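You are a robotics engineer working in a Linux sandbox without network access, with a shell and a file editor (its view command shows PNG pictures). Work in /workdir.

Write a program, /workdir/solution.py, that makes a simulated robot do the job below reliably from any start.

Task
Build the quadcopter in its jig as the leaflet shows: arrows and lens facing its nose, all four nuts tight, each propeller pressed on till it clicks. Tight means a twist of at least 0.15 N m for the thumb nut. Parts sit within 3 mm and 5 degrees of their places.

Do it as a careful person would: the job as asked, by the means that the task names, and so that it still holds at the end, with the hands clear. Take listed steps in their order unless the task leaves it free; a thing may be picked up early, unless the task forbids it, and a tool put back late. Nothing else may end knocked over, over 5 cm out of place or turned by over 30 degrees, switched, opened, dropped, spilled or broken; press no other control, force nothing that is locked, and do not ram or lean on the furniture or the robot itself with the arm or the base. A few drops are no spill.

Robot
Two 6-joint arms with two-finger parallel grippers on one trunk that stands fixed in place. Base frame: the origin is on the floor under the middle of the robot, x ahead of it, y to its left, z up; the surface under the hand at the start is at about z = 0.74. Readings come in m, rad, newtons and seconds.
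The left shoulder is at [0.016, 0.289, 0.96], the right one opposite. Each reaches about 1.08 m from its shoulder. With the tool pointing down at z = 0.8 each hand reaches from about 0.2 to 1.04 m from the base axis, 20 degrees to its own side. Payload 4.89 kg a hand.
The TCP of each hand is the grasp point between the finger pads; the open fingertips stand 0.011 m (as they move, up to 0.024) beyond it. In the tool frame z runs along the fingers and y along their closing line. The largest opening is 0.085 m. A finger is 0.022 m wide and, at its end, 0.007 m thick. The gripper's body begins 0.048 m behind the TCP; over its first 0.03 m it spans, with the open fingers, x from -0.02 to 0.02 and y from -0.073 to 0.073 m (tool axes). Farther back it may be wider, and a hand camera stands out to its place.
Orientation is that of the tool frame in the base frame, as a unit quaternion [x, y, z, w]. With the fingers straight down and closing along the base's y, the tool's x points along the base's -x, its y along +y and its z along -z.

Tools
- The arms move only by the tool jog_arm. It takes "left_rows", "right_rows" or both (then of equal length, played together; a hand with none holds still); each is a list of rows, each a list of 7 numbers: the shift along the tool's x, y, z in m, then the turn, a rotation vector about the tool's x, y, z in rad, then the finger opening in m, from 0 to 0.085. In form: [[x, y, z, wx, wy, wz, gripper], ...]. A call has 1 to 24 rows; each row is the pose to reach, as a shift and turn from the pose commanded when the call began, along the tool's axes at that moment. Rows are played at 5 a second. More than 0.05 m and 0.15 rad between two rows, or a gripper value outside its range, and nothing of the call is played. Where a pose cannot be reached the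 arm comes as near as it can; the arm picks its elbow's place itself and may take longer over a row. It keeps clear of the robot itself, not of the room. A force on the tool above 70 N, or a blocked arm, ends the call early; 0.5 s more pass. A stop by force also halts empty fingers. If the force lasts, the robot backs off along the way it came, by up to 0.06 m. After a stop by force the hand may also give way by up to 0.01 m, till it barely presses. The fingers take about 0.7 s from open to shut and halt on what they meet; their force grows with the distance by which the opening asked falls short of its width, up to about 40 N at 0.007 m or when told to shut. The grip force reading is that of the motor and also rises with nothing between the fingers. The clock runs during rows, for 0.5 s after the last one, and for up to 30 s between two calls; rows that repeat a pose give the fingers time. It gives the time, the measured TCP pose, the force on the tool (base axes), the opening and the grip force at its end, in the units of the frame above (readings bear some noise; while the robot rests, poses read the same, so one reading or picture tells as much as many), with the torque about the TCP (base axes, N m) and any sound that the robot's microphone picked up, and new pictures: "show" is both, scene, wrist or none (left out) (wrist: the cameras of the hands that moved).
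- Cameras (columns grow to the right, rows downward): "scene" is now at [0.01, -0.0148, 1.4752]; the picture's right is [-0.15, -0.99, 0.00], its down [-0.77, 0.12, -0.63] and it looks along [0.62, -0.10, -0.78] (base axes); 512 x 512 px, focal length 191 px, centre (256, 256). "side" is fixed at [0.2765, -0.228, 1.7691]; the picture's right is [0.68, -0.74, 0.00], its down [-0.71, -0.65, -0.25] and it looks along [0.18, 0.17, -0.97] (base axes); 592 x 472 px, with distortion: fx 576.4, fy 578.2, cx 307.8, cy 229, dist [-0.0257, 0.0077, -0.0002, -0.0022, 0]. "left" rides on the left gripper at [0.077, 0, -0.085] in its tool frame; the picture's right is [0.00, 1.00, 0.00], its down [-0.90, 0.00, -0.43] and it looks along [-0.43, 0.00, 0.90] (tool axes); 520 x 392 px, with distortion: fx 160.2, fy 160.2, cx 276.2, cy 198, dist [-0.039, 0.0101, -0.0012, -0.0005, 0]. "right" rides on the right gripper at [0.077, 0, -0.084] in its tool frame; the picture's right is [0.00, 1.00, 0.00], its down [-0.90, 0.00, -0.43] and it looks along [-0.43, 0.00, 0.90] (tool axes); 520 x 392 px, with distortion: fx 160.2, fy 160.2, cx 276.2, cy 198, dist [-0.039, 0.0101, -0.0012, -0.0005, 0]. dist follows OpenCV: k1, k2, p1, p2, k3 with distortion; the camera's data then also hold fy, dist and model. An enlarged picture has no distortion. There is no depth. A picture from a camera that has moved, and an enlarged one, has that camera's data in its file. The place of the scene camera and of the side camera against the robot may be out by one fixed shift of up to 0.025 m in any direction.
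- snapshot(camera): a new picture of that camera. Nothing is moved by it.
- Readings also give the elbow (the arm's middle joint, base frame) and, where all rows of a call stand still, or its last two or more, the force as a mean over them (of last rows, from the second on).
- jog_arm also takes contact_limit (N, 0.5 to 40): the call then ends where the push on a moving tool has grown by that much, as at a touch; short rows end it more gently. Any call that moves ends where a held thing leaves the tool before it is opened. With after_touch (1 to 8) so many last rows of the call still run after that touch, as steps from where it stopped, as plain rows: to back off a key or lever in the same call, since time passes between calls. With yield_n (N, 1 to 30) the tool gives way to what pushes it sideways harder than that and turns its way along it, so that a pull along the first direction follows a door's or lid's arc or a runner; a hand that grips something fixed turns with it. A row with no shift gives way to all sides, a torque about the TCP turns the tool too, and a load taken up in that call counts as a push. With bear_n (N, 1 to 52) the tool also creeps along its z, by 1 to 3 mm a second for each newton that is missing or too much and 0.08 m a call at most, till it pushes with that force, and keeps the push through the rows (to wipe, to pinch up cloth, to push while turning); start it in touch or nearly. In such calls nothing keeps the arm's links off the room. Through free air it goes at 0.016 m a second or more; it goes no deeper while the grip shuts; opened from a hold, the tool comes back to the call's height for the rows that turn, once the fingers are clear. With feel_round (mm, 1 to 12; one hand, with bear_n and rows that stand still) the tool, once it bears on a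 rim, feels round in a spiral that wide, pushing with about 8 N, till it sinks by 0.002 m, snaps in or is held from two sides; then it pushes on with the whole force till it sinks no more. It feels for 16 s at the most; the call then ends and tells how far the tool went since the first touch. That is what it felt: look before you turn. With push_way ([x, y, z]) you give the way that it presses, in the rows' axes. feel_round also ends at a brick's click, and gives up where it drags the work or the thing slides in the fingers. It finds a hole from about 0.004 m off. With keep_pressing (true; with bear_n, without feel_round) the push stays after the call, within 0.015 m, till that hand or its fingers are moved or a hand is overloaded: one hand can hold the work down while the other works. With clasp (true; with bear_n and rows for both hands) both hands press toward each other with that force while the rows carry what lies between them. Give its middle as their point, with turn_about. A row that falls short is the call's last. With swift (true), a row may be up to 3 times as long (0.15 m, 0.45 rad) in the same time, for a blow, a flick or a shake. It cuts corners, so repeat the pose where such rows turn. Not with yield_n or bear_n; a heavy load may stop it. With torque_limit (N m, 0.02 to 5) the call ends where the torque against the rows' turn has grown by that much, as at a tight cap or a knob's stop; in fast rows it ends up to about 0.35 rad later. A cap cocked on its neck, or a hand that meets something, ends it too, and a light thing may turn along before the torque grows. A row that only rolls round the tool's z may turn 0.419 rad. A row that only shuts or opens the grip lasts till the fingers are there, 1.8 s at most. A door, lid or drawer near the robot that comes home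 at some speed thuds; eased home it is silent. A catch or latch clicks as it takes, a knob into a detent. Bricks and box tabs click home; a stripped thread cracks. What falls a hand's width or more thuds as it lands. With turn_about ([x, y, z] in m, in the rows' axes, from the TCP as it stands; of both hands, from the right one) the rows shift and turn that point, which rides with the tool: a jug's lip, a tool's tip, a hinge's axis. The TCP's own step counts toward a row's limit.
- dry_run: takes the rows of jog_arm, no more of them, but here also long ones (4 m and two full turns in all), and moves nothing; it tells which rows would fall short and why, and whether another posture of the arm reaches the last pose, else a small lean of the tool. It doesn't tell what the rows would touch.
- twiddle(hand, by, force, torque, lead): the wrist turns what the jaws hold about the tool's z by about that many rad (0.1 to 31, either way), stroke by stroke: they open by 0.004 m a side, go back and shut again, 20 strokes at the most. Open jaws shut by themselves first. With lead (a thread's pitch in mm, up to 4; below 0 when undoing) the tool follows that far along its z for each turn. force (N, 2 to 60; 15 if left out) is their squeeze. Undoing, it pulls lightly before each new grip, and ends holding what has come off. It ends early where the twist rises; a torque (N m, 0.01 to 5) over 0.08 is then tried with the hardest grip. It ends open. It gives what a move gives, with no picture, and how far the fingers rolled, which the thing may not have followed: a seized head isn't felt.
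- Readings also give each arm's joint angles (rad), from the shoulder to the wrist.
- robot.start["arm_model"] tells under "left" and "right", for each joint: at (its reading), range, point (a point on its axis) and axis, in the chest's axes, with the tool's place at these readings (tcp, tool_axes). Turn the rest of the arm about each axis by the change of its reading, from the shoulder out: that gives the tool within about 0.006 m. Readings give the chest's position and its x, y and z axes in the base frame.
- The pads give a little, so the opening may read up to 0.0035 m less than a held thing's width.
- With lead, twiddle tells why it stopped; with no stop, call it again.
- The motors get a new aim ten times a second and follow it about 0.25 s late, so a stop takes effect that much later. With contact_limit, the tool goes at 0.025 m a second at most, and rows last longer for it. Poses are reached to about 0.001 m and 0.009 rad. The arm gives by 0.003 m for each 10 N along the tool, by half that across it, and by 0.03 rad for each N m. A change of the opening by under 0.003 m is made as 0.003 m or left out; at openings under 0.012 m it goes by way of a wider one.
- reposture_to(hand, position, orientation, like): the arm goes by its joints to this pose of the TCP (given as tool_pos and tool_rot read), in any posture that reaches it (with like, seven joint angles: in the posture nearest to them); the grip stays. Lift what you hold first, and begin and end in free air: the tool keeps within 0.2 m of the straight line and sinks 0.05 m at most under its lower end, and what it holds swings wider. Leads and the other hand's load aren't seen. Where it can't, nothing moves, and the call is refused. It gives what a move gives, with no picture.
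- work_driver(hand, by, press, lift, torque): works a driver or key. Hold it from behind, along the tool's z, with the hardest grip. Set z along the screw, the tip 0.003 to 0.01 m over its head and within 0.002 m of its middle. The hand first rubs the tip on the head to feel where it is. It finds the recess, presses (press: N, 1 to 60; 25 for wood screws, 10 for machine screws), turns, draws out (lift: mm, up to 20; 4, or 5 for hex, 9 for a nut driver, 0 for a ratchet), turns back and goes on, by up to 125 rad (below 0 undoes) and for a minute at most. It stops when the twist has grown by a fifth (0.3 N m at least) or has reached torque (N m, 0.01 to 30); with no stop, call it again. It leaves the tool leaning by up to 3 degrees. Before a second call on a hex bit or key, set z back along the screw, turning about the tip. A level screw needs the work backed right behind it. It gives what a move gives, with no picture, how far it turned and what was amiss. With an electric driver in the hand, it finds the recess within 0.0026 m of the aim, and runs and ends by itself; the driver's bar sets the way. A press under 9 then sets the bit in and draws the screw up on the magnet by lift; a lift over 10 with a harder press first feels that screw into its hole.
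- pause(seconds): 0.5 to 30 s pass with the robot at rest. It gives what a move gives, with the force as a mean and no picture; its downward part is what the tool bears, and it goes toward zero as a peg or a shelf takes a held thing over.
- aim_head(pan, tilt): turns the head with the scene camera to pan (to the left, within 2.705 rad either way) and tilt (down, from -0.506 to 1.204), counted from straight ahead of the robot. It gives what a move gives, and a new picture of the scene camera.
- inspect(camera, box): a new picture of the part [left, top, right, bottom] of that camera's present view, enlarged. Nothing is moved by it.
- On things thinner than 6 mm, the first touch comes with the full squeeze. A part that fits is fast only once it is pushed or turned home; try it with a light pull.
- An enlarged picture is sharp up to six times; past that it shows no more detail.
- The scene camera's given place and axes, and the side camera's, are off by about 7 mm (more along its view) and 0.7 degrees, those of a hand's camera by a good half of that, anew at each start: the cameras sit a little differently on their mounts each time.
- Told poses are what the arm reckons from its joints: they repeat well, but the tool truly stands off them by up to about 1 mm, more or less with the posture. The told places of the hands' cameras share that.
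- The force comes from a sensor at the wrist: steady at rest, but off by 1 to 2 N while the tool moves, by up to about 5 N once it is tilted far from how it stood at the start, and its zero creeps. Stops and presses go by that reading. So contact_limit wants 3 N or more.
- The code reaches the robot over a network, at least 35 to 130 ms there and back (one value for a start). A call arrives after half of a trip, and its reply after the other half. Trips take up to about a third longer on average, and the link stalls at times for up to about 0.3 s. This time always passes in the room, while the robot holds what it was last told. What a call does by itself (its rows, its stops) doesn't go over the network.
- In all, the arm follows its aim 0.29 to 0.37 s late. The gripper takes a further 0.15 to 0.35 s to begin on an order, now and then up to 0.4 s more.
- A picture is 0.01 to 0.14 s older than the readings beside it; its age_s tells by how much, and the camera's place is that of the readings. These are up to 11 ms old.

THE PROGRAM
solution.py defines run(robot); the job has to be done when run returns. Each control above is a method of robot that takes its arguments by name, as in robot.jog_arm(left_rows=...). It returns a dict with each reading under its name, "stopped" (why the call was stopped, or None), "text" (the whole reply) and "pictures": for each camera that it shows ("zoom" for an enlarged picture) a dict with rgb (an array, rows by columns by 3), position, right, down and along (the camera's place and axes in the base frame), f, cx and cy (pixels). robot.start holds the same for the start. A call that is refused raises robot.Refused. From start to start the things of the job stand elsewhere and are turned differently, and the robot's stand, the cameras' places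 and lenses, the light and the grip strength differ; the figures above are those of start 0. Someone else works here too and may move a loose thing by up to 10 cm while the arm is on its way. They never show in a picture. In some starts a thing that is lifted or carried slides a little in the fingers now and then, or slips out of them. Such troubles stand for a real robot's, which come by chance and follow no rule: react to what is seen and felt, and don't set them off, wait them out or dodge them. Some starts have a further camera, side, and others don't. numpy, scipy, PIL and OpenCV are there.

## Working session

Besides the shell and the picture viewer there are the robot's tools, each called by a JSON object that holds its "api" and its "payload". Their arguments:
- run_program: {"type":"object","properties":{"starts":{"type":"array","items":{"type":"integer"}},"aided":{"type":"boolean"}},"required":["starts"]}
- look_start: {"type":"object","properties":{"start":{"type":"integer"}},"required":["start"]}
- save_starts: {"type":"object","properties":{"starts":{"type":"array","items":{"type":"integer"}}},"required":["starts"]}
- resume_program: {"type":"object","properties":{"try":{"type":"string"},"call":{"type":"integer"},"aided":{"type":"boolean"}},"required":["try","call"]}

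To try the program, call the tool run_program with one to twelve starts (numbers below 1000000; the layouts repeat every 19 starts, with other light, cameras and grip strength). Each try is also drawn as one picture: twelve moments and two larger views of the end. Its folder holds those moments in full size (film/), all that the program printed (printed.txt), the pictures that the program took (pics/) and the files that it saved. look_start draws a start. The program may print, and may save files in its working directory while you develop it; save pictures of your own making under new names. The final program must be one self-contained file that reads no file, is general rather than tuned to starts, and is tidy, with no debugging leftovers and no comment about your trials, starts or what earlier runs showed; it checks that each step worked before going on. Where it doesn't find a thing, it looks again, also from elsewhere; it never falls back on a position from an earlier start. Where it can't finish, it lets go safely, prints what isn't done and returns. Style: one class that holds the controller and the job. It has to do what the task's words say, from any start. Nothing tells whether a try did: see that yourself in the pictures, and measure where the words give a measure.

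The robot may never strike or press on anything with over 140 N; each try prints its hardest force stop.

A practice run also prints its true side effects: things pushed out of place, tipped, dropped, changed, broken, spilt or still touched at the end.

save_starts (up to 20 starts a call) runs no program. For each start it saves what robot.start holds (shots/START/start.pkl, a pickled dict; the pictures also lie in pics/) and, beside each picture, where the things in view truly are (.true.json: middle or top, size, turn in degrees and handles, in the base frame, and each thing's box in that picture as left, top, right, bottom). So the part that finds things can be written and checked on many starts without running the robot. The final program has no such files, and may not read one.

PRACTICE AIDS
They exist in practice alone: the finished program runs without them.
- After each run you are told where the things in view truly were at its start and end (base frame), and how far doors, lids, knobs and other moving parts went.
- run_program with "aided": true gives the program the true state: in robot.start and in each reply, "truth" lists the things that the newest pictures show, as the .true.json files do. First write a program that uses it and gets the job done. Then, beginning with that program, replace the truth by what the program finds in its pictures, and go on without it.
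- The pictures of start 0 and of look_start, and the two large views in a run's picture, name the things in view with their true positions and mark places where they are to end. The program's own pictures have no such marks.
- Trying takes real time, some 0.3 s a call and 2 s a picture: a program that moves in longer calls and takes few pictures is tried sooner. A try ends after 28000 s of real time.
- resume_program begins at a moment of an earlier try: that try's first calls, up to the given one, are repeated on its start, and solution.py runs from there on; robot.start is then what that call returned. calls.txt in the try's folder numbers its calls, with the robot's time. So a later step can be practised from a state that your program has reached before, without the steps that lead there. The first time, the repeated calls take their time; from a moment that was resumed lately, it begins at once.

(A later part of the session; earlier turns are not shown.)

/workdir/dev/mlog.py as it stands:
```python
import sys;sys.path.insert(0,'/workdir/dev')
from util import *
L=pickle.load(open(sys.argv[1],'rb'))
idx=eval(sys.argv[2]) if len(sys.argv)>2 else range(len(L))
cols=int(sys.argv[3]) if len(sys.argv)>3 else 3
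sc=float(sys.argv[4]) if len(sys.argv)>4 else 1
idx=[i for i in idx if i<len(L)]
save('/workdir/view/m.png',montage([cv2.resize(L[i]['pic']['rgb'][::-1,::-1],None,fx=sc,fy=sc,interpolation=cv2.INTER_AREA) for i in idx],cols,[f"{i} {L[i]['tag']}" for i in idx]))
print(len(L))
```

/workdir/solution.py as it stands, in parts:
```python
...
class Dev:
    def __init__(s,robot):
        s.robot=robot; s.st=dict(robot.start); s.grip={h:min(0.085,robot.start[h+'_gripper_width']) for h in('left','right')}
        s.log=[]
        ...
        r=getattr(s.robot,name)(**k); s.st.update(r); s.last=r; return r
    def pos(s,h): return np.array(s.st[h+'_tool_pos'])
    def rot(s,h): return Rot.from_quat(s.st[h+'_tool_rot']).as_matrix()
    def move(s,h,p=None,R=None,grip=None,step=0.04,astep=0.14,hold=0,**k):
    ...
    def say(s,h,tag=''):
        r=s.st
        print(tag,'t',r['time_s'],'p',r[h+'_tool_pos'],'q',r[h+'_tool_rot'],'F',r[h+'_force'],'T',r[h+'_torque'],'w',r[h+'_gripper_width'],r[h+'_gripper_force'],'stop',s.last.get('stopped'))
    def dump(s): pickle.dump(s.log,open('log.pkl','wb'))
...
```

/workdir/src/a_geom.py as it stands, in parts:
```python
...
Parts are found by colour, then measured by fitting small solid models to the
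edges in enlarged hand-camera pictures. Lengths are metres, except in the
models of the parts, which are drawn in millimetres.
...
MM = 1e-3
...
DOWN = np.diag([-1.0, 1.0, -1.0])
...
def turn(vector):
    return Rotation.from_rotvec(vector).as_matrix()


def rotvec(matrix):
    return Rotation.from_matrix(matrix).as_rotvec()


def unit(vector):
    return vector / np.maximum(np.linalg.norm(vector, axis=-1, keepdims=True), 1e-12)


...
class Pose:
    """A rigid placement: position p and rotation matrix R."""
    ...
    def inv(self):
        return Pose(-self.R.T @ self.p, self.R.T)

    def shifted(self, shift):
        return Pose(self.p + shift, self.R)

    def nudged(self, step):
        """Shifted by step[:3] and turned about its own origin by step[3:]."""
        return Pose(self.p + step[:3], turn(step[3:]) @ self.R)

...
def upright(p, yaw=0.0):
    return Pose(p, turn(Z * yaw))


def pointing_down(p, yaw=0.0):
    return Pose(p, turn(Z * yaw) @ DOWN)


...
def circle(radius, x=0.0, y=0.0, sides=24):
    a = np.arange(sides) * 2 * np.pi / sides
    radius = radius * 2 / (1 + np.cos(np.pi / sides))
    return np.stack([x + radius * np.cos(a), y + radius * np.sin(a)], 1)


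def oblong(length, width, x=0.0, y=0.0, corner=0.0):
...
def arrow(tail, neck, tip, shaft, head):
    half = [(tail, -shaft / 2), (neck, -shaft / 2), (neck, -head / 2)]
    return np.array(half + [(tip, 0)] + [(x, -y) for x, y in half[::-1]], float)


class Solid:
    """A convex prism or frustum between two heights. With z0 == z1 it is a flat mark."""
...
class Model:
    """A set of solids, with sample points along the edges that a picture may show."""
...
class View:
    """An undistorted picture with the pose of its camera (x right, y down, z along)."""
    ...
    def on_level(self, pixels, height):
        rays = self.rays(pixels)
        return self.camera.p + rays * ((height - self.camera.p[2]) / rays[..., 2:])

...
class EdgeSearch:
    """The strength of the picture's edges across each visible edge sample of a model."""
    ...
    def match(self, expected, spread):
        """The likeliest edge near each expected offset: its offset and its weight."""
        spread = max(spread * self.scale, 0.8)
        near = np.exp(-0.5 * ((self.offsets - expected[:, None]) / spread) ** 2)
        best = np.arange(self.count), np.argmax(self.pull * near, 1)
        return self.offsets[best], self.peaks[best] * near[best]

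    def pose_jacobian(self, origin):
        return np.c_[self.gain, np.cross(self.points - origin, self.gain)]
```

View /workdir/view/m.png

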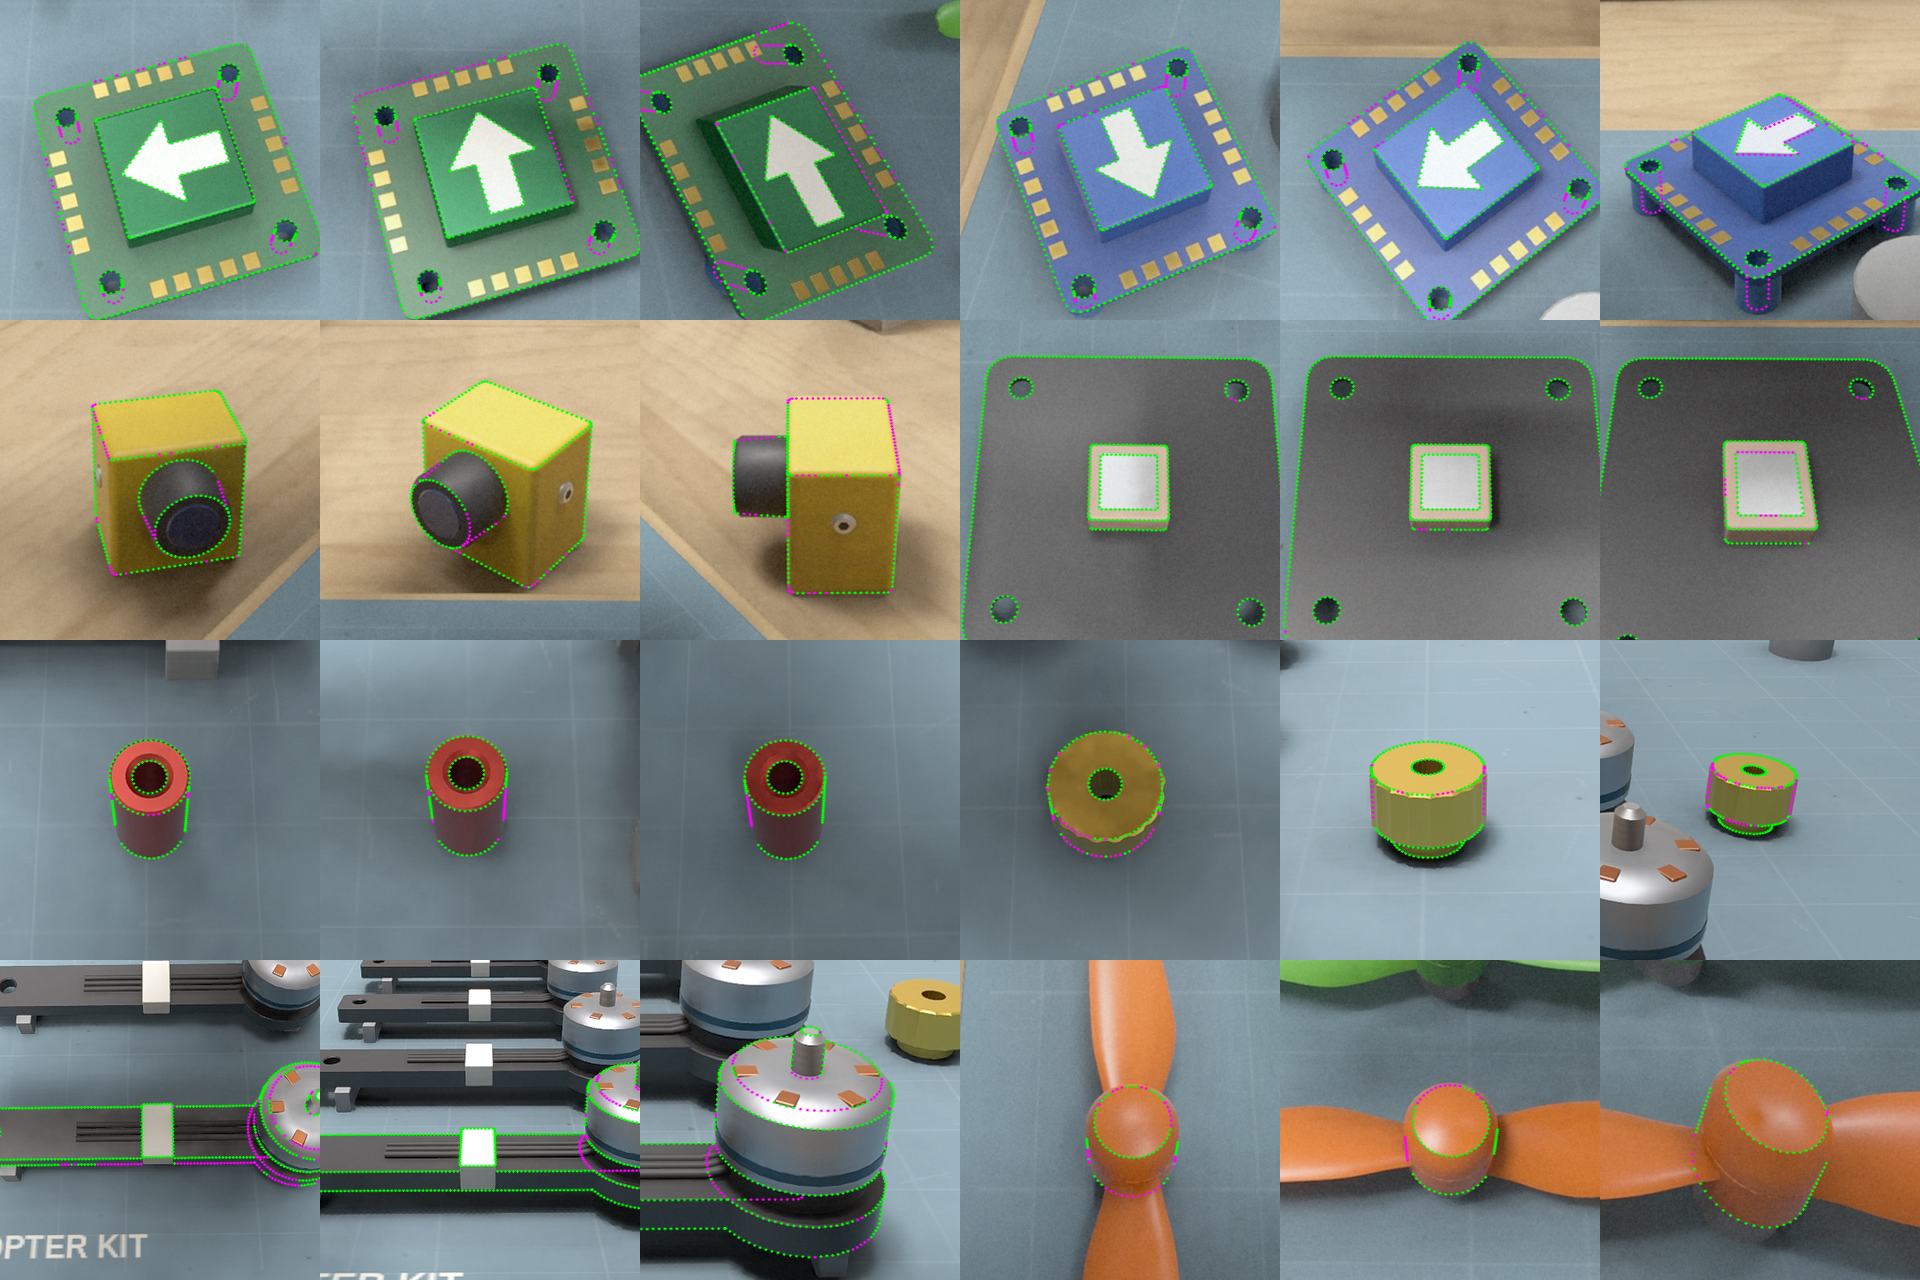

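```bash
cd /workdir
cat > src/b_models.py <<'EOF'


def fit_pose(model, pose, views, spreads, prior=None):
    """Slides a model onto the pictures' edges. Returns the pose and the share of edges that are met.

    The prior is a pose and a 6 x 6 information matrix for the step away from it.
    """
    anchor, stiffness = prior or (pose, np.diag([1 / 0.005 ** 2] * 3 + [1 / 0.2 ** 2] * 3))
    support = 0.0
    for spread in np.array(spreads) * MM:
        searches = [s for s in (EdgeSearch(v, model, pose, 2.5 * spread) for v in views) if s.count]
        if not searches:
            return pose, 0.0
        jacobians = [s.pose_jacobian(pose.p) for s in searches]
        away = np.r_[pose.p - anchor.p, rotvec(pose.R @ anchor.R.T)]
        step = np.zeros(6)
        for _ in range(4):
            A, b, met = stiffness.copy(), -stiffness @ away, 0.0
            for search, J in zip(searches, jacobians):
                offset, weight = search.match(J @ step, spread)
                A += J.T @ (J * weight[:, None]) / 4
                b += J.T @ (offset * weight) / 4
                met += weight.sum()
            step = np.linalg.solve(A, b)
        pose = pose.nudged(step)
        support = met / sum(s.count for s in searches)
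    return pose, support


def firmness(shift, twist, axes=np.eye(3)):
    """Information matrix from the leeway along and about three axes."""
    info = np.zeros((6, 6))
    info[:3, :3] = axes @ np.diag(1 / (np.ones(3) * shift) ** 2) @ axes.T
    info[3:, 3:] = axes @ np.diag(1 / (np.ones(3) * twist) ** 2) @ axes.T
    return info


# ---------------------------------------------------------------- the kit

CORNERS = [(1, 1), (1, -1), (-1, -1), (-1, 1)]


def frame_model():
    solids = [Solid(oblong(91.9, 91.9, corner=3), -3, 0, "dark", edges="t"),
              Solid(arrow(25.4, 32.9, 40.7, 5, 13.3), 0, 0, "white"),
              Solid(oblong(14.7, 15.7, -42, corner=0.8), 0, 7.6, "amber", edges="t"),
              Solid(oblong(22.2, 30, 55.05), 0, 8, "grey", edges="t"),
              Solid(oblong(18.6, 26.4, 55.05), 8, 8, "dark")]
    for k in range(4):
        quarter = upright([0, 0, 0], k * np.pi / 2)
        solids += [Solid(circle(2.5, 27, 27, 16), 0, 42.3, "steel", place=quarter, edges="s"),
                   Solid(circle(1.5, 27, 27, 16), 43.3, 43.3, "steel", place=quarter),
                   Solid(circle(1.5, 15.25, 15.25, 12), 0, 21, "steel", place=quarter, edges="s"),
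                   Solid(circle(11, 91.95, 91.95), -13.5, -0.2, "grey", place=quarter, edges="t")]
        solids += [Solid(oblong(3.8, 9.9, 48.4, y), -13.5, -0.6, "grey", place=quarter, edges="t") for y in (24, -24)]
    return Model(solids, 1.5)


def board_model(width, block, height, paint):
    k = block / 22
    solids = [Solid(oblong(width, width, corner=2.5), 7.1, 8.7, paint),
              Solid(oblong(block - 0.4, block - 0.4, corner=0.5), 8.7, height, paint, edges="t"),
              Solid(arrow(-8.95 * k, -0.1, 8.95 * k, 5.85 * k, 15.3 * k), height, height, "white")]
    for sx, sy in CORNERS:
        solids += [Solid(circle(1.9, 15.25 * sx, 15.25 * sy, 12), 8.7, 8.7, "dark"),
                   Solid(circle(3.2, 15.25 * sx, 15.25 * sy, 12), 0, 7.1, "leg", edges="sb")]
    return Model(solids)


def camera_model():
    forward = Pose([0, 0, 17 * MM], turn(Y * np.pi / 2))
    return Model([Solid(oblong(17.8, 23.7, corner=1), 0.2, 25.8, "yellow"),
                  Solid(circle(7), 8.9, 17.9, "black", top=circle(6.5), place=forward)])


def plate_model():
    return Model([Solid(oblong(72, 72, corner=6), 0, 3.1, "dark", edges="t"),
                  Solid(oblong(17.85, 17.85, corner=1), 3.1, 11, "pale", edges="tb"),
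                  Solid(oblong(12.9, 12.9), 11, 11, "pale")]
                 + [Solid(circle(2.9, 27 * sx, 27 * sy, 16), 3.1, 3.1, "dark") for sx, sy in CORNERS])


def sleeve_model():
    below = Pose([0, 0, 25 * MM], turn(X * np.pi))
    return Model([Solid(circle(6.5), 0.2, 24.8, "red")]
                 + [Solid(circle(2.9), 24.8, 24.8, "red", place=end) for end in (Pose(), below)])


def nut_model():
    return Model([Solid(circle(9.6), 4, 14, "brass"), Solid(circle(6.4), 0, 4, "brass", edges="sb"),
                  Solid(circle(2.75), 14, 14, "hole"),
                  Solid(circle(2.75), 0, 0, "hole", place=Pose(R=turn(X * np.pi)))])


def arm_model():
    return Model([Solid(oblong(88, 16, 36, corner=1.5), 0, 6, "dark", edges="tb"),
                  Solid(circle(3.1, sides=16), 6, 6, "dark"),
                  Solid(circle(15, 91.7), 0, 6, "dark", edges="sb"),
                  Solid(circle(14, 91.7), 11.3, 23.6, "steel"),
                  Solid(circle(14, 91.7), 23.6, 25.6, "steel", top=circle(11.9, 91.7), edges=""),
                  Solid(circle(2.5, 91.7, 0, 16), 25.6, 32, "steel", edges="sb"),
                  Solid(circle(1.5, 91.7, 0, 12), 33, 33, "steel"),
                  Solid(oblong(9, 16.3, 49.8), 0, 7.8, "white", edges="t")], 1.5)


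def hub_model(paint):
    return Model([Solid(circle(7.5), 0, 13, paint, edges="sb"),
                  Solid(circle(7.5), 13, 16, paint, top=circle(6), edges="ts")])
EOF
cat > dev/proto.py <<'EOF'
import pickle
MOUNT={'right':Pose(np.array([2.14,3.63,-0.17])*MM,turn(np.array([0.03,0.6,-1.97])*MM)),'left':Pose(np.array([-1.86,1.0,1.04])*MM,turn(np.array([-1.3,1.59,6.7])*MM))}
JIG={'right':upright([.50967,-.11974,.76806],-0.003),'left':upright([.51014,-.11957,.76683])}
def tipreach(w): return float(np.interp(w,[0,.013,.02,.03,.04,.06,.085],[.0232,.0238,.0237,.0232,.022,.0186,.0106]))
class P:
    def __init__(s,robot):
        s.robot=robot;s.st=dict(robot.start);s.log=[]
        s.aim={h:s.tool(h) for h in('left','right')}
        s.open={h:min(.085,s.st[h+'_gripper_width']) for h in('left','right')}
    def tool(s,h): return Pose(s.st[h+'_tool_pos'],Rotation.from_quat(s.st[h+'_tool_rot']).as_matrix())
    def call(s,name,**k):
        r=getattr(s.robot,name)(**k);s.st.update(r);s.last=r
        extra=[l for l in r['text'].split('\n') if not l.startswith(('left','right','time','chest','head'))]
        if name!='inspect' and extra: print('   #',' | '.join(extra)[:400])
        return r
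    def go(s,h,goal=None,opening=None,step=.04,hold=0,**k):
        if opening is not None: s.open[h]=opening
        goal=goal or s.aim[h]
        while True:
            a=s.aim[h];d=a.R.T@(goal.p-a.p);w=rotvec(a.R.T@goal.R)
            n=int(max(1,np.ceil(np.linalg.norm(d)/step),np.ceil(np.linalg.norm(w)/.14)));m=min(n,24-hold)
            rows=[[*map(float,d*i/n),*map(float,w*i/n),s.open[h]] for i in range(1,m+1)]
            r=s.call('jog_arm',**{h+'_rows':rows+[rows[-1]]*hold},**k)
            s.aim[h]=a@Pose(d*m/n,turn(w*m/n))
            if r['stopped']:
                u=unit(goal.p-a.p);s.aim[h]=Pose(a.p+u*((s.tool(h).p-a.p)@u),s.aim[h].R);return r
            if m==n: return r
    def settle(s,h,goal):
        s.go(h,goal,hold=1)
        for i in range(3):
            t=s.tool(h);e=goal.p-t.p;w=rotvec(goal.R@t.R.T)
            d=np.where(abs(e)>.00058,np.round(e/MM)*MM,0);dw=np.where(abs(w)>.0055,w,0)
            if not d.any() and not dw.any(): break
            s.go(h,s.aim[h].nudged(np.r_[d,dw]))
        t=s.tool(h);s.bias=s.aim[h].p-goal.p
        return (goal.p-t.p)*1e3
    def look(s,h,Pt,half,tag=''):
        c=s.tool(h)@Pose([.077,0,-.085],np.array([[0,1,0],[-.9026,0,-.4306],[-.4306,0,.9026]]).T)
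        l=c.inv()(Pt);u=160.2*l[:2]/l[2]+[276.2,198];k=max(33,half*160.2/l[2])
        box=[max(0,u[0]-k*1.3),max(0,u[1]-k),min(520,u[0]+k*1.3),min(392,u[1]+k)]
        z=s.call('inspect',camera=h,box=[int(b) for b in box])['pictures']['zoom']
        s.log.append(dict(tag=tag,pic=z,hand=h,pos=s.tool(h).p,rot=s.tool(h).R,width=s.st[h+'_gripper_width']))
        return View(z,MOUNT[h])
    def say(s,h,tag):
        r=s.st;print(tag,'p',r[h+'_tool_pos'],'F',r[h+'_force'],'T',r[h+'_torque'],'w',r[h+'_gripper_width'],r[h+'_gripper_force'])
    def over(s,h,goal,z=.87):
        a=s.aim[h]
        if a.p[2]<z: s.go(h,Pose([*a.p[:2],z],a.R))
        ya=Pose(R=a.R@DOWN).yaw;yb=Pose(R=goal.R@DOWN).yaw
        if abs(ya-yb)>3: s.go(h,pointing_down([*((a.p+goal.p)/2)[:2],z],(ya+yb)/2))
        s.go(h,Pose([*goal.p[:2],max(z,goal.p[2])],goal.R))
    def fetch(s,h,model,pose,grip,width,half,tag,measure=True,opening=None):
        """grip: tool pose in the part's frame"""
        g=pose@grip
        s.over(h,g,.87);s.go(h,g.shifted(Z*.04),opening=opening or width+.012,hold=2)
        v=s.look(h,pose(model.corners.mean(0)),half,tag)
        if measure:
            p2,sup=fit_pose(model,pose,[v],(3,2,1,.5,.3),(pose,firmness([.003,.003,.0003],[.002,.002,.02])))
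            print(tag,'fit',np.round((p2.p-pose.p)*1e3,2),round(sup,2));pose=p2
        g=pose@grip
        s.go(h,g.shifted(Z*.003));s.settle(h,g)
        s.go(h,opening=max(0,width-.008),hold=1);s.say(h,tag+' gripped')
        held=s.tool(h).inv()@pose
        held.p[1]=0
        s.go(h,s.aim[h].shifted(Z*.03),step=.01)
        return held
    def inhand(s,h,model,held,half,tag):
        t=s.tool(h);pose=t@held
        v=s.look(h,pose(model.corners.mean(0)),half,tag)
        w=s.st[h+'_gripper_width']*1e3;tip=tipreach(w*MM)*1e3
        v.blockers=[(Model([Solid(oblong(23,20,0,sg*(w/2+9.5)),-50,tip+.5,'') for sg in(1,-1)],50),t)]
        p2,sup=fit_pose(model,pose,[v],(1.5,1,.5,.3,.2),(pose,firmness([.001,.001,.001],[.02,.05,.02],t.R)))
        h2=t.inv()@p2
        print(tag,'inhand',np.round(h2.p*1e3,2),'d',np.round((h2.p-held.p)*1e3,2),np.round(np.degrees(rotvec(h2.R@held.R.T)),2),round(sup,2))
        return h2
    def put(s,h,model,held,target,entry,half,tag,width,release=True,limit=8):
        g=target@held.inv()
        s.over(h,g.shifted(Z*(entry+.02)),.87)
        s.go(h,g.shifted(Z*(entry+.004)),hold=2)
        h2=s.inhand(h,model,held,half,tag)
        held=Pose(h2.p,held.R)
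        g=target@held.inv()
        print(' err',np.round(s.settle(h,g.shifted(Z*(entry+.003))),2))
        r=s.go(h,s.aim[h].shifted(-Z*(entry+.005)),step=.004,contact_limit=limit)
        s.say(h,tag+' down, above seat %.1f'%((s.tool(h).p[2]-g.p[2])*1e3))
        if release:
            s.go(h,opening=width+.008,hold=1);s.go(h,s.aim[h].shifted(Z*.04),step=.015,hold=1)
            s.look(h,target(model.corners.mean(0)),half,tag+' after')
        return g
def G(x,z,yaw=0): return pointing_down([x*MM,0,z*MM+.0237],yaw)
def run(robot):
    s=P(robot)
    try: job(s)
    finally: pickle.dump(s.log,open('log.pkl','wb'))
def job(s):
    s.go('right',pointing_down([.45,-.5,1.0]))
    m=arm_model()
    for i,(sx,sy) in enumerate(CORNERS):
        pose=upright([.402+.052*i,.18,.762],-np.pi/2)
        held=s.fetch('left',m,pose,G(33,-2),.016,.05,'arm%d'%i)
        s.put('left',m,held,JIG['left']@upright([.027*sx,.027*sy,0],np.arctan2(sy,sx)),.0433,.045,'arm%d'%i,.016)
    s.over('left',pointing_down([.45,.35,.95]),.9)
    for tag,m,pose,z,w in(('esc',board_model(41,22,15,'g'),upright([.4064,-.2614,.755],np.radians(16.5)),0,.022),('fc',board_model(38,20,17,'b'),upright([.6337,-.19,.7546],np.radians(128)),.0087,.02)):
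        held=s.fetch('right',m,pose,G(0,9.7,0 if tag=='esc' else -np.pi/2),w,.028,tag)
        s.put('right',m,held,JIG['right']@upright([0,0,z]),.023-z,.028,tag,w)
    m=camera_model()
    held=s.fetch('right',m,upright([.69165,-.39094,.7405],np.radians(141.7)),G(0,12,np.pi),.024,.02,'cam')
    s.put('right',m,held,JIG['right']@upright([.055,0,0]),.008,.02,'cam',.024)
    s.over('right',pointing_down([.45,-.5,.95]),.9)
    m=sleeve_model()
    for i,p in enumerate([[.4943,-.0397,.7538],[.683,.072,.74],[.685,.001,.74],[.694,.16,.74]]):
        sx,sy=CORNERS[i];a=np.arctan2(sy,sx) if sx>0 else np.arctan2(-sy,-sx)
        held=s.fetch('left',m,upright(p),G(0,14),.013,.02,'sl%d'%i)
        s.put('left',m,held,JIG['left']@upright([.027*sx,.027*sy,.006],a),.0373,.02,'sl%d'%i,.013)
    s.over('left',pointing_down([.45,.35,.95]),.9)
    m=plate_model()
    held=s.fetch('right',m,upright([.6045,-.3997,.7628]),G(0,4),.018,.045,'top')
    s.put('right',m,held,JIG['right']@upright([0,0,.031]),.0123,.045,'top',.018)
    s.look('right',JIG['right'].p,.08,'all')
EOF
cat src/a_geom.py src/b_models.py dev/proto.py > solution.py
```

```text
(no output)
```

{"api": "run_program", "payload": {"starts": [0]}}

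```text
start 0: the program ran to its end; ended at 314 s after 225 calls; force stops 0; side effects: none; picture: runs/006_start0/film.png
truly, at the start (base frame, m): motor arm middle [0.402, 0.131, 0.778], turned -90.0 degrees; spacer sleeve middle [0.494, -0.04, 0.766], turned 149.0 degrees; motor arm middle [0.454, 0.131, 0.778], turned -90.0 degrees; spacer sleeve middle [0.694, 0.16, 0.752], turned -63.0 degrees; motor arm middle [0.506, 0.131, 0.778], turned -90.0 degrees; spacer sleeve middle [0.685, 0.001, 0.752], turned -56.0 degrees; motor arm middle [0.558, 0.131, 0.778], turned -90.0 degrees; spacer sleeve middle [0.683, 0.072, 0.752], turned 150.0 degrees; speed controller middle [0.407, -0.262, 0.761], turned -73.0 degrees; flight controller middle [0.634, -0.19, 0.762], turned 38.0 degrees; flight camera middle [0.688, -0.388, 0.753], turned 52.0 degrees; top plate middle [0.605, -0.4, 0.767], turned -90.0 degrees; thumb nut middle [0.336, -0.241, 0.747], turned -122.0 degrees; push-on propeller middle [0.392, -0.376, 0.77], turned -90.0 degrees; thumb nut middle [0.471, 0.039, 0.761], turned -77.0 degrees; push-on propeller middle [0.432, -0.376, 0.77], turned -90.0 degrees
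truly, at the end (base frame, m): motor arm middle [0.573, -0.059, 0.784], turned 44.0 degrees; spacer sleeve middle [0.536, -0.094, 0.785], turned -160.0 degrees; motor arm middle [0.572, -0.183, 0.784], turned -46.0 degrees; spacer sleeve middle [0.483, -0.093, 0.785], turned -111.0 degrees; motor arm middle [0.448, -0.182, 0.784], turned -135.0 degrees; spacer sleeve middle [0.483, -0.148, 0.785], turned -12.0 degrees; motor arm middle [0.449, -0.058, 0.784], turned 135.0 degrees; spacer sleeve middle [0.537, -0.147, 0.785], turned 105.0 degrees; speed controller middle [0.51, -0.12, 0.774], turned -90.0 degrees; flight controller middle [0.51, -0.12, 0.784], turned -90.0 degrees; flight camera middle [0.57, -0.12, 0.784], turned -90.0 degrees; top plate middle [0.51, -0.12, 0.804], turned -90.0 degrees; thumb nut middle [0.336, -0.241, 0.747], turned -122.0 degrees; push-on propeller middle [0.392, -0.376, 0.77], turned -90.0 degrees; thumb nut middle [0.471, 0.039, 0.761], turned -77.0 degrees; push-on propeller middle [0.432, -0.376, 0.77], turned -90.0 degrees
1.35 -0.03] 0.5
 err [ 0.53 -0.32  0.12]
   # stopped in row 4 (right hand): the force on the tool changed by as much as was asked; the commanded pose now lies on the row's line, as far along as the tool got
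cam down, above seat 7.3 p [0.5661, -0.1191, 0.8112] F [-0.4, -0.5, 2.8] T [0.07, 0.09, 0.0] w 0.024 38.8
sl0 fit [-0.36  0.12 -0.2 ] 0.59
sl0 gripped p [0.4939, -0.0401, 0.7917] F [-0.5, -0.7, 0.5] T [0.09, -0.09, 0.02] w 0.0125 39.2
sl0 inhand [-1.34 -0.21 39.51] d [-1.38 -0.21  1.42] [0.19 1.69 0.01] 0.44
 err [-0.16  0.35 -0.46]
sl0 down, above seat -1.0 p [0.5362, -0.0937, 0.8113] F [-0.4, -0.8, 0.3] T [0.1, -0.08, 0.01] w 0.0125 39.5
sl1 fit [ 0.1   0.07 -0.21] 0.58
sl1 gripped p [0.6836, 0.072, 0.7777] F [0.1, -0.3, 0.3] T [0.03, 0.0, 0.02] w 0.0125 27.1
sl1 inhand [ 0.22  0.91 38.43] d [-0.2   0.91  0.52] [-0.05 -0.36 -0.05] 0.45
 err [ 0.38  0.01 -0.34]
   # stopped in row 11 (left hand): the force on the tool changed by as much as was asked; the commanded pose now lies on the row's line, as far along as the tool got
sl1 down, above seat -0.6 p [0.5373, -0.1479, 0.8107] F [0.2, -0.2, 0.9] T [0.0, 0.01, 0.03] w 0.0125 27.0
sl2 fit [ 0.09  0.23 -0.22] 0.56
sl2 gripped p [0.685, 0.0008, 0.7772] F [0.0, -0.6, 0.2] T [0.08, -0.01, 0.02] w 0.0128 26.2
sl2 inhand [-0.58  0.   37.41] d [-0.49  0.   -0.01] [-0.04 -0.87 -0.01] 0.52
 err [-0.16  0.15  0.24]
   # stopped in row 11 (left hand): the force on the tool changed by as much as was asked; the commanded pose now lies on the row's line, as far along as the tool got
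sl2 down, above seat -0.1 p [0.4828, -0.1473, 0.8101] F [0.0, -0.5, 0.8] T [0.04, -0.02, 0.01] w 0.0128 26.0
sl3 fit [ 0.01  0.21 -0.16] 0.52
sl3 gripped p [0.6938, 0.1599, 0.7776] F [-0.1, -0.8, 0.7] T [0.11, -0.02, 0.03] w 0.0122 39.8
sl3 inhand [-0.63  0.37 37.67] d [-0.49  0.37 -0.09] [ 0.36 -0.57  0.02] 0.56
 err [ 0.42  0.46 -0.1 ]
   # stopped in row 11 (left hand): the force on the tool changed by as much as was asked; the commanded pose now lies on the row's line, as far along as the tool got
sl3 down, above seat 0.2 p [0.4826, -0.093, 0.8107] F [-0.1, -0.4, 1.1] T [0.05, -0.03, 0.0] w 0.0122 40.1
top fit [-0.13 -0.19  0.16] 0.68
top gripped p [0.604, -0.3997, 0.7902] F [0.8, -0.1, -0.3] T [0.01, 0.1, 0.01] w 0.0179 29.0
top inhand [-0.7   0.53 27.29] d [-0.28  0.53  0.05] [-0.07  0.14  0.35] 0.57
 err [-0.28 -0.01 -0.35]
top down, above seat -0.1 p [0.5096, -0.1202, 0.8262] F [0.1, -0.7, 2.9] T [0.06, 0.06, 0.01] w 0.0179 29.1
```

```bash
cd /workdir; grep -v '#' runs/006_start0/printed.txt | head -36 | cut -c1-130; python3 dev/mlog.py runs/006_start0/log.pkl '[1,2,4,11,13,14,16,17,19,20,22,23,34,35,36]' 5 0.62
```

```text
arm0 fit [ 0.02  0.03 -0.2 ] 0.63
arm0 gripped p [0.4019, 0.1475, 0.7832] F [0.1, -0.5, 0.1] T [0.07, 0.02, 0.01] w 0.016 30.1
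arm0 inhand [31.81  0.92 21.23] d [-0.71  0.92 -0.18] [-0.54 -0.28  0.58] 0.58
 err [ 0.07 -0.14 -0.41]
arm0 down, above seat 0.0 p [0.5602, -0.0709, 0.7881] F [-0.6, -0.4, 4.1] T [0.08, -0.05, 0.03] w 0.016 30.6
arm1 fit [ 0.11  0.32 -0.17] 0.64
arm1 gripped p [0.4543, 0.1476, 0.7835] F [0.4, -0.5, 0.3] T [0.02, 0.01, 0.02] w 0.016 28.7
arm1 inhand [32.06  1.29 21.72] d [-0.69  1.29  0.09] [0.17 0.11 0.5 ] 0.57
 err [-0.15 -0.54  0.01]
arm1 down, above seat 0.2 p [0.5588, -0.1703, 0.7888] F [0.6, -0.4, 3.0] T [0.12, 0.12, 0.0] w 0.016 28.8
arm2 fit [ 0.09  0.2  -0.16] 0.64
arm2 gripped p [0.5061, 0.1468, 0.7832] F [0.0, -0.4, 0.0] T [0.02, -0.01, 0.02] w 0.016 27.6
arm2 inhand [32.95 -0.17 21.15] d [-0.45 -0.17 -0.22] [0.13 0.24 0.1 ] 0.54
 err [0.25 0.44 0.  ]
arm2 down, above seat -0.1 p [0.46, -0.1702, 0.7879] F [0.4, 0.1, 2.7] T [0.15, -0.08, 0.02] w 0.016 27.5
arm3 fit [ 0.18  0.28 -0.23] 0.63
arm3 gripped p [0.5585, 0.1473, 0.7835] F [0.0, -0.3, 0.1] T [0.01, -0.03, 0.01] w 0.016 28.0
arm3 inhand [32.32 -0.23 21.37] d [-0.72 -0.23 -0.27] [-1.2  -0.14  0.42] 0.53
 err [-0.03 -0.16 -0.27]
arm3 down, above seat -0.0 p [0.4601, -0.0698, 0.7883] F [0.3, -0.7, 3.8] T [0.07, -0.05, 0.03] w 0.016 28.3
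esc fit [0.38 0.06 0.01] 0.55
esc gripped p [0.4071, -0.2611, 0.7884] F [-0.4, -0.3, -0.7] T [0.03, -0.04, 0.0] w 0.0221 38.7
esc inhand [ 0.36  0.67 33.01] d [-0.12  0.67 -0.37] [-0.24 -1.27  0.28] 0.52
 err [-0.27 -0.46  0.48]
esc down, above seat 0.1 p [0.5105, -0.1197, 0.8012] F [-0.5, -1.5, 6.2] T [0.04, 0.23, 0.03] w 0.0221 38.7
fc fit [0.05 0.07 0.58] 0.57
fc gripped p [0.6339, -0.1902, 0.7885] F [-0.5, -0.7, -0.7] T [0.11, -0.05, 0.02] w 0.0198 40.1
fc inhand [1.270e+00 3.000e-02 3.347e+01] d [1.29 0.03 0.15] [-0.36  1.63  0.56] 0.55
 err [0.39 0.07 0.43]
fc down, above seat -0.1 p [0.5092, -0.1213, 0.8101] F [-0.9, -0.4, 0.7] T [0.06, -0.1, 0.01] w 0.0198 39.6
cam fit [-0.07 -0.07 -0.21] 0.36
cam gripped p [0.692, -0.3908, 0.7765] F [-0.5, -1.0, -0.8] T [0.16, -0.08, 0.02] w 0.024 39.3
cam inhand [-1.49 -0.08 35.86] d [-1.67 -0.08 -0.35] [-0.05 -1.35 -0.03] 0.5
 err [ 0.53 -0.32  0.12]
cam down, above seat 7.3 p [0.5661, -0.1191, 0.8112] F [-0.4, -0.5, 2.8] T [0.07, 0.09, 0.0] w 0.024 38.8
sl0 fit [-0.36  0.12 -0.2 ] 0.59
37
```

View /workdir/view/m.png

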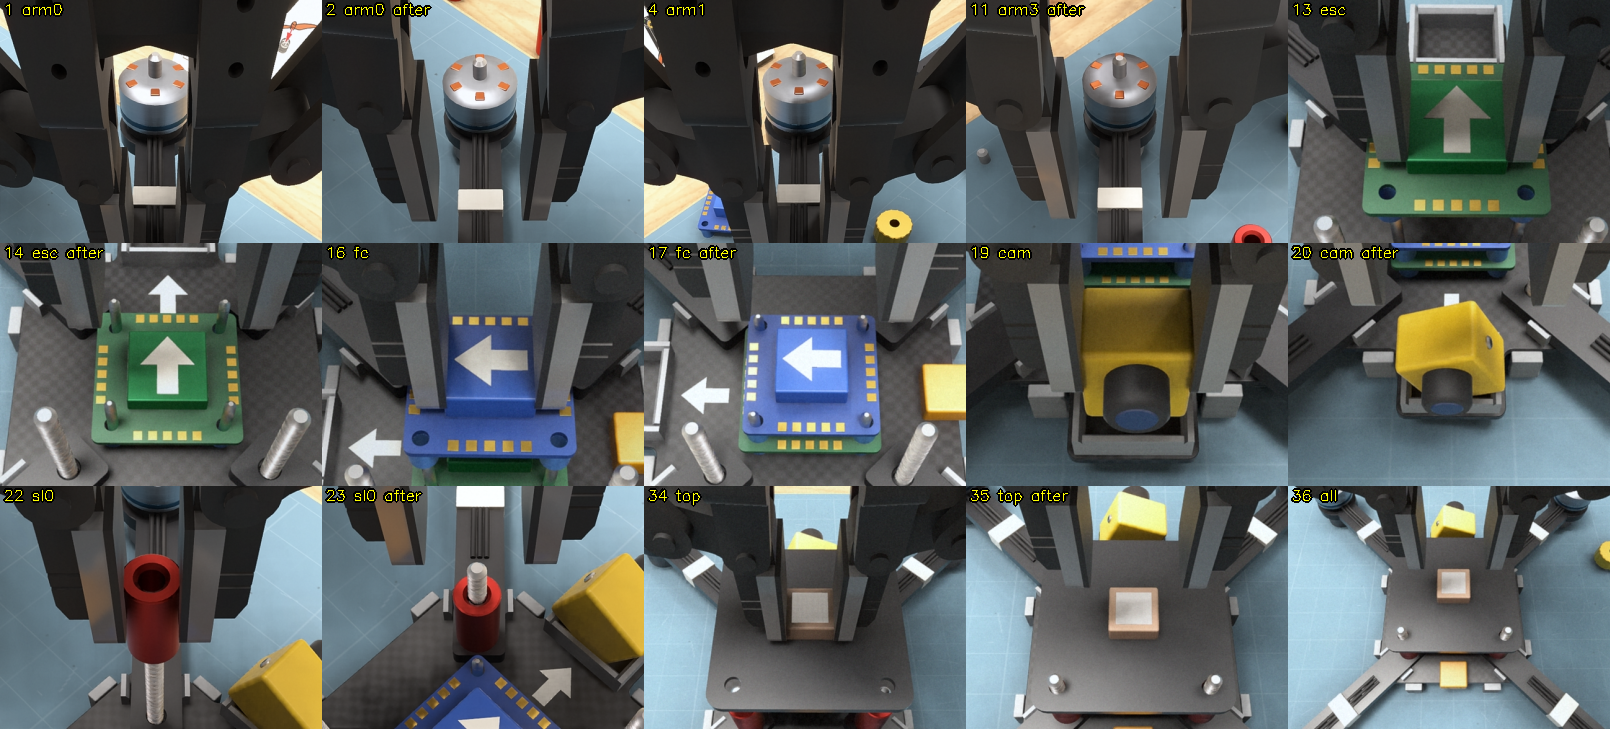

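```bash
cd /workdir
cat > dev/proto2.py <<'EOF'
def job(s):
    h='right';m=nut_model()
    for i,(p,c) in enumerate([([.556,-.24,.7545],(1,-1)),([.55,-.323,.7545],(-1,-1))]):
        pose=upright(p)
        s.over(h,pose@G(0,5),.88);s.go(h,hold=1)
        v=s.look(h,pose.p,.03,'n')
        rgb=v.rgb.astype(float);k=(rgb[...,1]>rgb[...,2]*1.25);ys,xs=np.nonzero(k)
        q=v.on_level(np.array([np.median(xs),np.median(ys)]),.766);pose=upright([q[0],q[1],.7545]);print(q)
        held=s.fetch(h,m,pose,G(0,4.5),.0195,.02,'nut%d'%i)
        g=s.put(h,m,held,JIG[h]@upright([.027*c[0],.027*c[1],.040]),.0033,.02,'nut%d'%i,.0195,release=False,limit=5)
        for k in range(5):
            r=s.call('twiddle',hand=h,by=31 if i else 15,force=20,torque=0.22,lead=0.8)
            s.say(h,'tw z %.1f t %.0f'%((s.tool(h).p[2]-g.p[2])*1e3+40,r['time_s']));print(s.st['right_tool_rot'],r['stopped'])
            s.look(h,g.p-Z*.025,.025,'tw')
            if r['stopped'] or 'twist' in r['text']: break
        s.aim[h]=s.tool(h);s.open[h]=.03
        s.go(h,s.aim[h].shifted(Z*.04),hold=1)
        s.look(h,g.p-Z*.03,.025,'nut after')
    for i,(x,c,col) in enumerate([(.392,(1,-1),'o'),(.432,(-1,-1),'g')]):
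        m=hub_model(col)
        held=s.fetch(h,m,upright([x-.0004,-.3755,.7628],-np.pi/2*0+np.pi/2),G(0,2,np.pi),.015,.03,'prop%d'%i)
        a=np.arctan2(c[1],c[0])
        if i==0: a+=np.pi
        g=s.put(h,m,held,JIG[h]@upright([.0919*c[0],.0919*c[1],.0256],a),.0075,.03,'prop%d'%i,.015,release=False,limit=6)
        for lim in (10,20,30):
            r=s.go(h,s.aim[h].shifted(-Z*.012),step=.002,contact_limit=lim)
            s.say(h,'press z %.1f'%((s.tool(h).p[2]-g.p[2])*1e3))
            if 'click' in r['text']: break
        s.go(h,Pose(s.tool(h).p,s.aim[h].R));s.say(h,'relaxed z %.1f'%((s.tool(h).p[2]-g.p[2])*1e3))
        s.go(h,opening=.026,hold=1);s.go(h,s.aim[h].shifted(Z*.04),hold=1)
        s.look(h,g.p-Z*.02,.04,'prop after')
    s.over(h,pointing_down([.5,-.12,.93]));s.go(h,opening=.085,hold=3)
    s.look('right',JIG['right'].p,.14,'all')
EOF
cat src/a_geom.py src/b_models.py dev/proto.py dev/proto2.py > solution.py; tail -2 runs/006_start0/calls.txt
```

```text
224 313.3 s inspect
225 313.5 s inspect
```

{"api": "resume_program", "payload": {"try": "006_start0", "call": 225}}

```text
start 0: the program ran to its end; ended at 583 s after 96 calls; force stops 1, the hardest at 70 N; side effects: none; picture: runs/007_start0/film.png
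truly, at the start (base frame, m): motor arm middle [0.402, 0.131, 0.778], turned -90.0 degrees; spacer sleeve middle [0.494, -0.04, 0.766], turned 149.0 degrees; motor arm middle [0.454, 0.131, 0.778], turned -90.0 degrees; spacer sleeve middle [0.694, 0.16, 0.752], turned -63.0 degrees; motor arm middle [0.506, 0.131, 0.778], turned -90.0 degrees; spacer sleeve middle [0.685, 0.001, 0.752], turned -56.0 degrees; motor arm middle [0.558, 0.131, 0.778], turned -90.0 degrees; spacer sleeve middle [0.683, 0.072, 0.752], turned 150.0 degrees; speed controller middle [0.407, -0.262, 0.761], turned -73.0 degrees; flight controller middle [0.634, -0.19, 0.762], turned 38.0 degrees; flight camera middle [0.688, -0.388, 0.753], turned 52.0 degrees; top plate middle [0.605, -0.4, 0.767], turned -90.0 degrees; thumb nut middle [0.336, -0.241, 0.747], turned -122.0 degrees; push-on propeller middle [0.392, -0.376, 0.77], turned -90.0 degrees; thumb nut middle [0.471, 0.039, 0.761], turned -77.0 degrees; push-on propeller middle [0.432, -0.376, 0.77], turned -90.0 degrees
truly, at the end (base frame, m): motor arm middle [0.572, -0.059, 0.784], turned 45.0 degrees; spacer sleeve middle [0.536, -0.093, 0.786], turned -160.0 degrees; motor arm middle [0.572, -0.182, 0.784], turned -46.0 degrees; spacer sleeve middle [0.482, -0.093, 0.786], turned -112.0 degrees; motor arm middle [0.447, -0.182, 0.784], turned -135.0 degrees; spacer sleeve middle [0.483, -0.148, 0.786], turned -12.0 degrees; motor arm middle [0.449, -0.058, 0.784], turned 134.0 degrees; spacer sleeve middle [0.537, -0.147, 0.785], turned 105.0 degrees; speed controller middle [0.51, -0.12, 0.774], turned -90.0 degrees; flight controller middle [0.51, -0.121, 0.784], turned -90.0 degrees; flight camera middle [0.571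, -0.122, 0.783], turned -90.0 degrees; top plate middle [0.51, -0.12, 0.803], turned -90.0 degrees; thumb nut middle [0.336, -0.241, 0.747], turned -122.0 degrees; push-on propeller middle [0.601, -0.213, 0.803], turned -46.0 degrees; thumb nut middle [0.471, 0.039, 0.761], turned -77.0 degrees; push-on propeller middle [0.417, -0.212, 0.801], turned 44.0 degrees
02, 0.0, 0.01] w 0.0147 24.4
prop0 inhand [-0.66  0.12 25.45] d [-0.8   0.12  0.  ] [-0.42 -1.31  0.  ] 0.49
 err [ 0.14 -0.14 -0.09]
   # stopped in row 4 (right hand): the force on the tool changed by as much as was asked; the commanded pose now lies on the row's line, as far along as the tool got
prop0 down, above seat 5.0 p [0.6008, -0.2116, 0.8241] F [0.6, -0.4, 0.0] T [-0.01, -0.02, 0.02] w 0.0147 24.5
   # stopped in row 4 (right hand): the force on the tool changed by as much as was asked; the commanded pose now lies on the row's line, as far along as the tool got
press z 4.0 p [0.6013, -0.2115, 0.8231] F [-0.4, 0.2, -0.5] T [-0.03, -0.04, -0.01] w 0.0147 24.3
press z 0.1 p [0.6012, -0.2112, 0.8192] F [-1.8, -1.9, 18.0] T [-0.02, -0.03, 0.01] w 0.0147 24.4
press z -4.3 p [0.6016, -0.2111, 0.8148] F [-6.5, -2.8, 37.6] T [-0.18, 0.13, -0.01] w 0.0147 24.4
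relaxed z -2.8 p [0.6016, -0.2109, 0.8163] F [-0.4, -2.7, 2.9] T [-0.07, 0.01, 0.0] w 0.0147 24.1
prop1 fit [ 0.33 -0.05 -0.08] 0.46
prop1 gripped p [0.4322, -0.3751, 0.7883] F [0.1, 0.1, -0.1] T [-0.02, 0.03, 0.02] w 0.0147 30.4
prop1 inhand [-1.39  0.59 25.48] d [-1.01  0.59 -0.1 ] [-0.44 -0.66  0.15] 0.55
 err [0.13 0.55 0.04]
   # stopped in row 4 (right hand): the force on the tool changed by as much as was asked; the commanded pose now lies on the row's line, as far along as the tool got
prop1 down, above seat 6.3 p [0.417, -0.2134, 0.8254] F [0.8, 0.1, 0.7] T [-0.04, -0.1, 0.01] w 0.0147 30.1
   # stopped in row 4 (right hand): the force on the tool changed by as much as was asked; the commanded pose now lies on the row's line, as far along as the tool got
press z 5.2 p [0.4175, -0.2134, 0.8243] F [2.3, 0.0, 0.2] T [0.11, -0.15, 0.01] w 0.0147 30.2
press z 0.3 p [0.4174, -0.2133, 0.8194] F [0.1, 0.7, 18.9] T [0.02, 0.08, 0.0] w 0.0147 30.7
   # stops so far: 1, the hardest at 70 N | stopped in row 6 (right hand): the force on the tool passed its limit at 70 N (the readings are from after the stop); the commanded pose is now the measured one
press z -3.0 p [0.4167, -0.2132, 0.8161] F [-3.4, -0.8, 6.2] T [0.09, 0.06, 0.0] w 0.0147 30.4
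   # stops so far: 1, the hardest at 70 N
relaxed z -3.0 p [0.4168, -0.2131, 0.8161] F [-3.4, -3.2, 8.3] T [-0.08, 0.15, 0.04] w 0.0147 30.9
   # heard: snap | stops so far: 1, the hardest at 70 N
   # stops so far: 1, the hardest at 70 N
   # stops so far: 1, the hardest at 70 N
   # stops so far: 1, the hardest at 70 N
   # stops so far: 1, the hardest at 70 N
```

```bash
cd /workdir; head -32 runs/007_start0/printed.txt | cut -c1-420; python3 dev/mlog.py runs/007_start0/log.pkl 'range(30)' 6 0.5
```

```text
[ 0.55722362 -0.23941659  0.766     ]
nut0 fit [ 0.51 -0.49  0.08] 0.6
nut0 gripped p [0.5578, -0.2401, 0.7829] F [-0.2, -0.6, -0.4] T [0.06, -0.01, -0.01] w 0.0195 39.1
nut0 inhand [ 0.15  0.58 28.12] d [ 0.14  0.58 -0.21] [-0.02  1.49 -0.13] 0.6
 err [ 0.29  0.16 -0.12]
   # stopped in row 3 (right hand): the force on the tool changed by as much as was asked; the commanded pose now lies on the row's line, as far along as the tool got
nut0 down, above seat -1.8 p [0.5365, -0.1476, 0.8344] F [0.3, -0.4, -0.4] T [0.04, 0.05, -0.01] w 0.0195 39.7
   # fingers rolled: 14.992 | strokes: 6
tw z 37.5 t 385 p [0.5374, -0.1473, 0.8337] F [-0.4, -0.7, -0.6] T [0.09, -0.03, -0.02] w 0.0294 0.0
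[0.938, 0.346, -0.002, 0.0] None
   # fingers rolled: 14.992 | strokes: 6
tw z 36.8 t 447 p [0.5378, -0.1482, 0.833] F [0.5, -0.1, -1.1] T [0.02, 0.09, -0.01] w 0.0294 0.1
[0.763, 0.647, -0.007, -0.004] None
   # fingers rolled: 7.819 | strokes: 5 | stopped: the twist at the wrist rose to the torque asked for
tw z 36.4 t 492 p [0.5375, -0.1476, 0.8326] F [0.1, -0.1, -0.9] T [0.0, 0.02, -0.01] w 0.0291 0.1
[-0.23, 0.973, 0.001, -0.013] the twist at the wrist rose to the torque asked for
[ 0.51354225 -0.33181466  0.766     ]
nut1 fit [ 0.16  0.83 -0.02] 0.18
nut1 gripped p [0.5152, -0.3334, 0.7859] F [-6.3, -15.8, 41.4] T [-0.63, 0.32, -0.05] w 0.0131 8.1
nut1 inhand [ 1.83 -1.69 31.88] d [ 0.29 -1.69  0.49] [-0.52  0.34 -0.04] 0.18
 err [-0.14 -0.06 -0.08]
nut1 down, above seat -1.6 p [0.4845, -0.1447, 0.8383] F [0.3, -0.9, 0.2] T [0.13, 0.05, 0.0] w 0.0112 0.1
   # fingers rolled: 0.0 | strokes: 0 | stopped: the jaws are shut, and hold nothing
tw z 38.4 t 519 p [0.4844, -0.1447, 0.8383] F [0.1, -1.0, 0.4] T [0.13, 0.03, 0.01] w 0.0 31.0
[0.002, 1.0, -0.004, 0.002] the jaws are shut, and hold nothing
prop0 fit [ 0.14  0.19 -0.05] 0.49
prop0 gripped p [0.3918, -0.3753, 0.7882] F [-0.2, 0.2, -0.3] T [-0.02, 0.0, 0.01] w 0.0147 24.4
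prop0 inhand [-0.66  0.12 25.45] d [-0.8   0.12  0.  ] [-0.42 -1.31  0.  ] 0.49
 err [ 0.14 -0.14 -0.09]
   # stopped in row 4 (right hand): the force on the tool changed by as much as was asked; the commanded pose now lies on the row's line, as far along as the tool got
prop0 down, above seat 5.0 p [0.6008, -0.2116, 0.8241] F [0.6, -0.4, 0.0] T [-0.01, -0.02, 0.02] w 0.0147 24.5
   # stopped in row 4 (right hand): the force on the tool changed by as much as was asked; the commanded pose now lies on the row's line, as far along as the tool got
19
```

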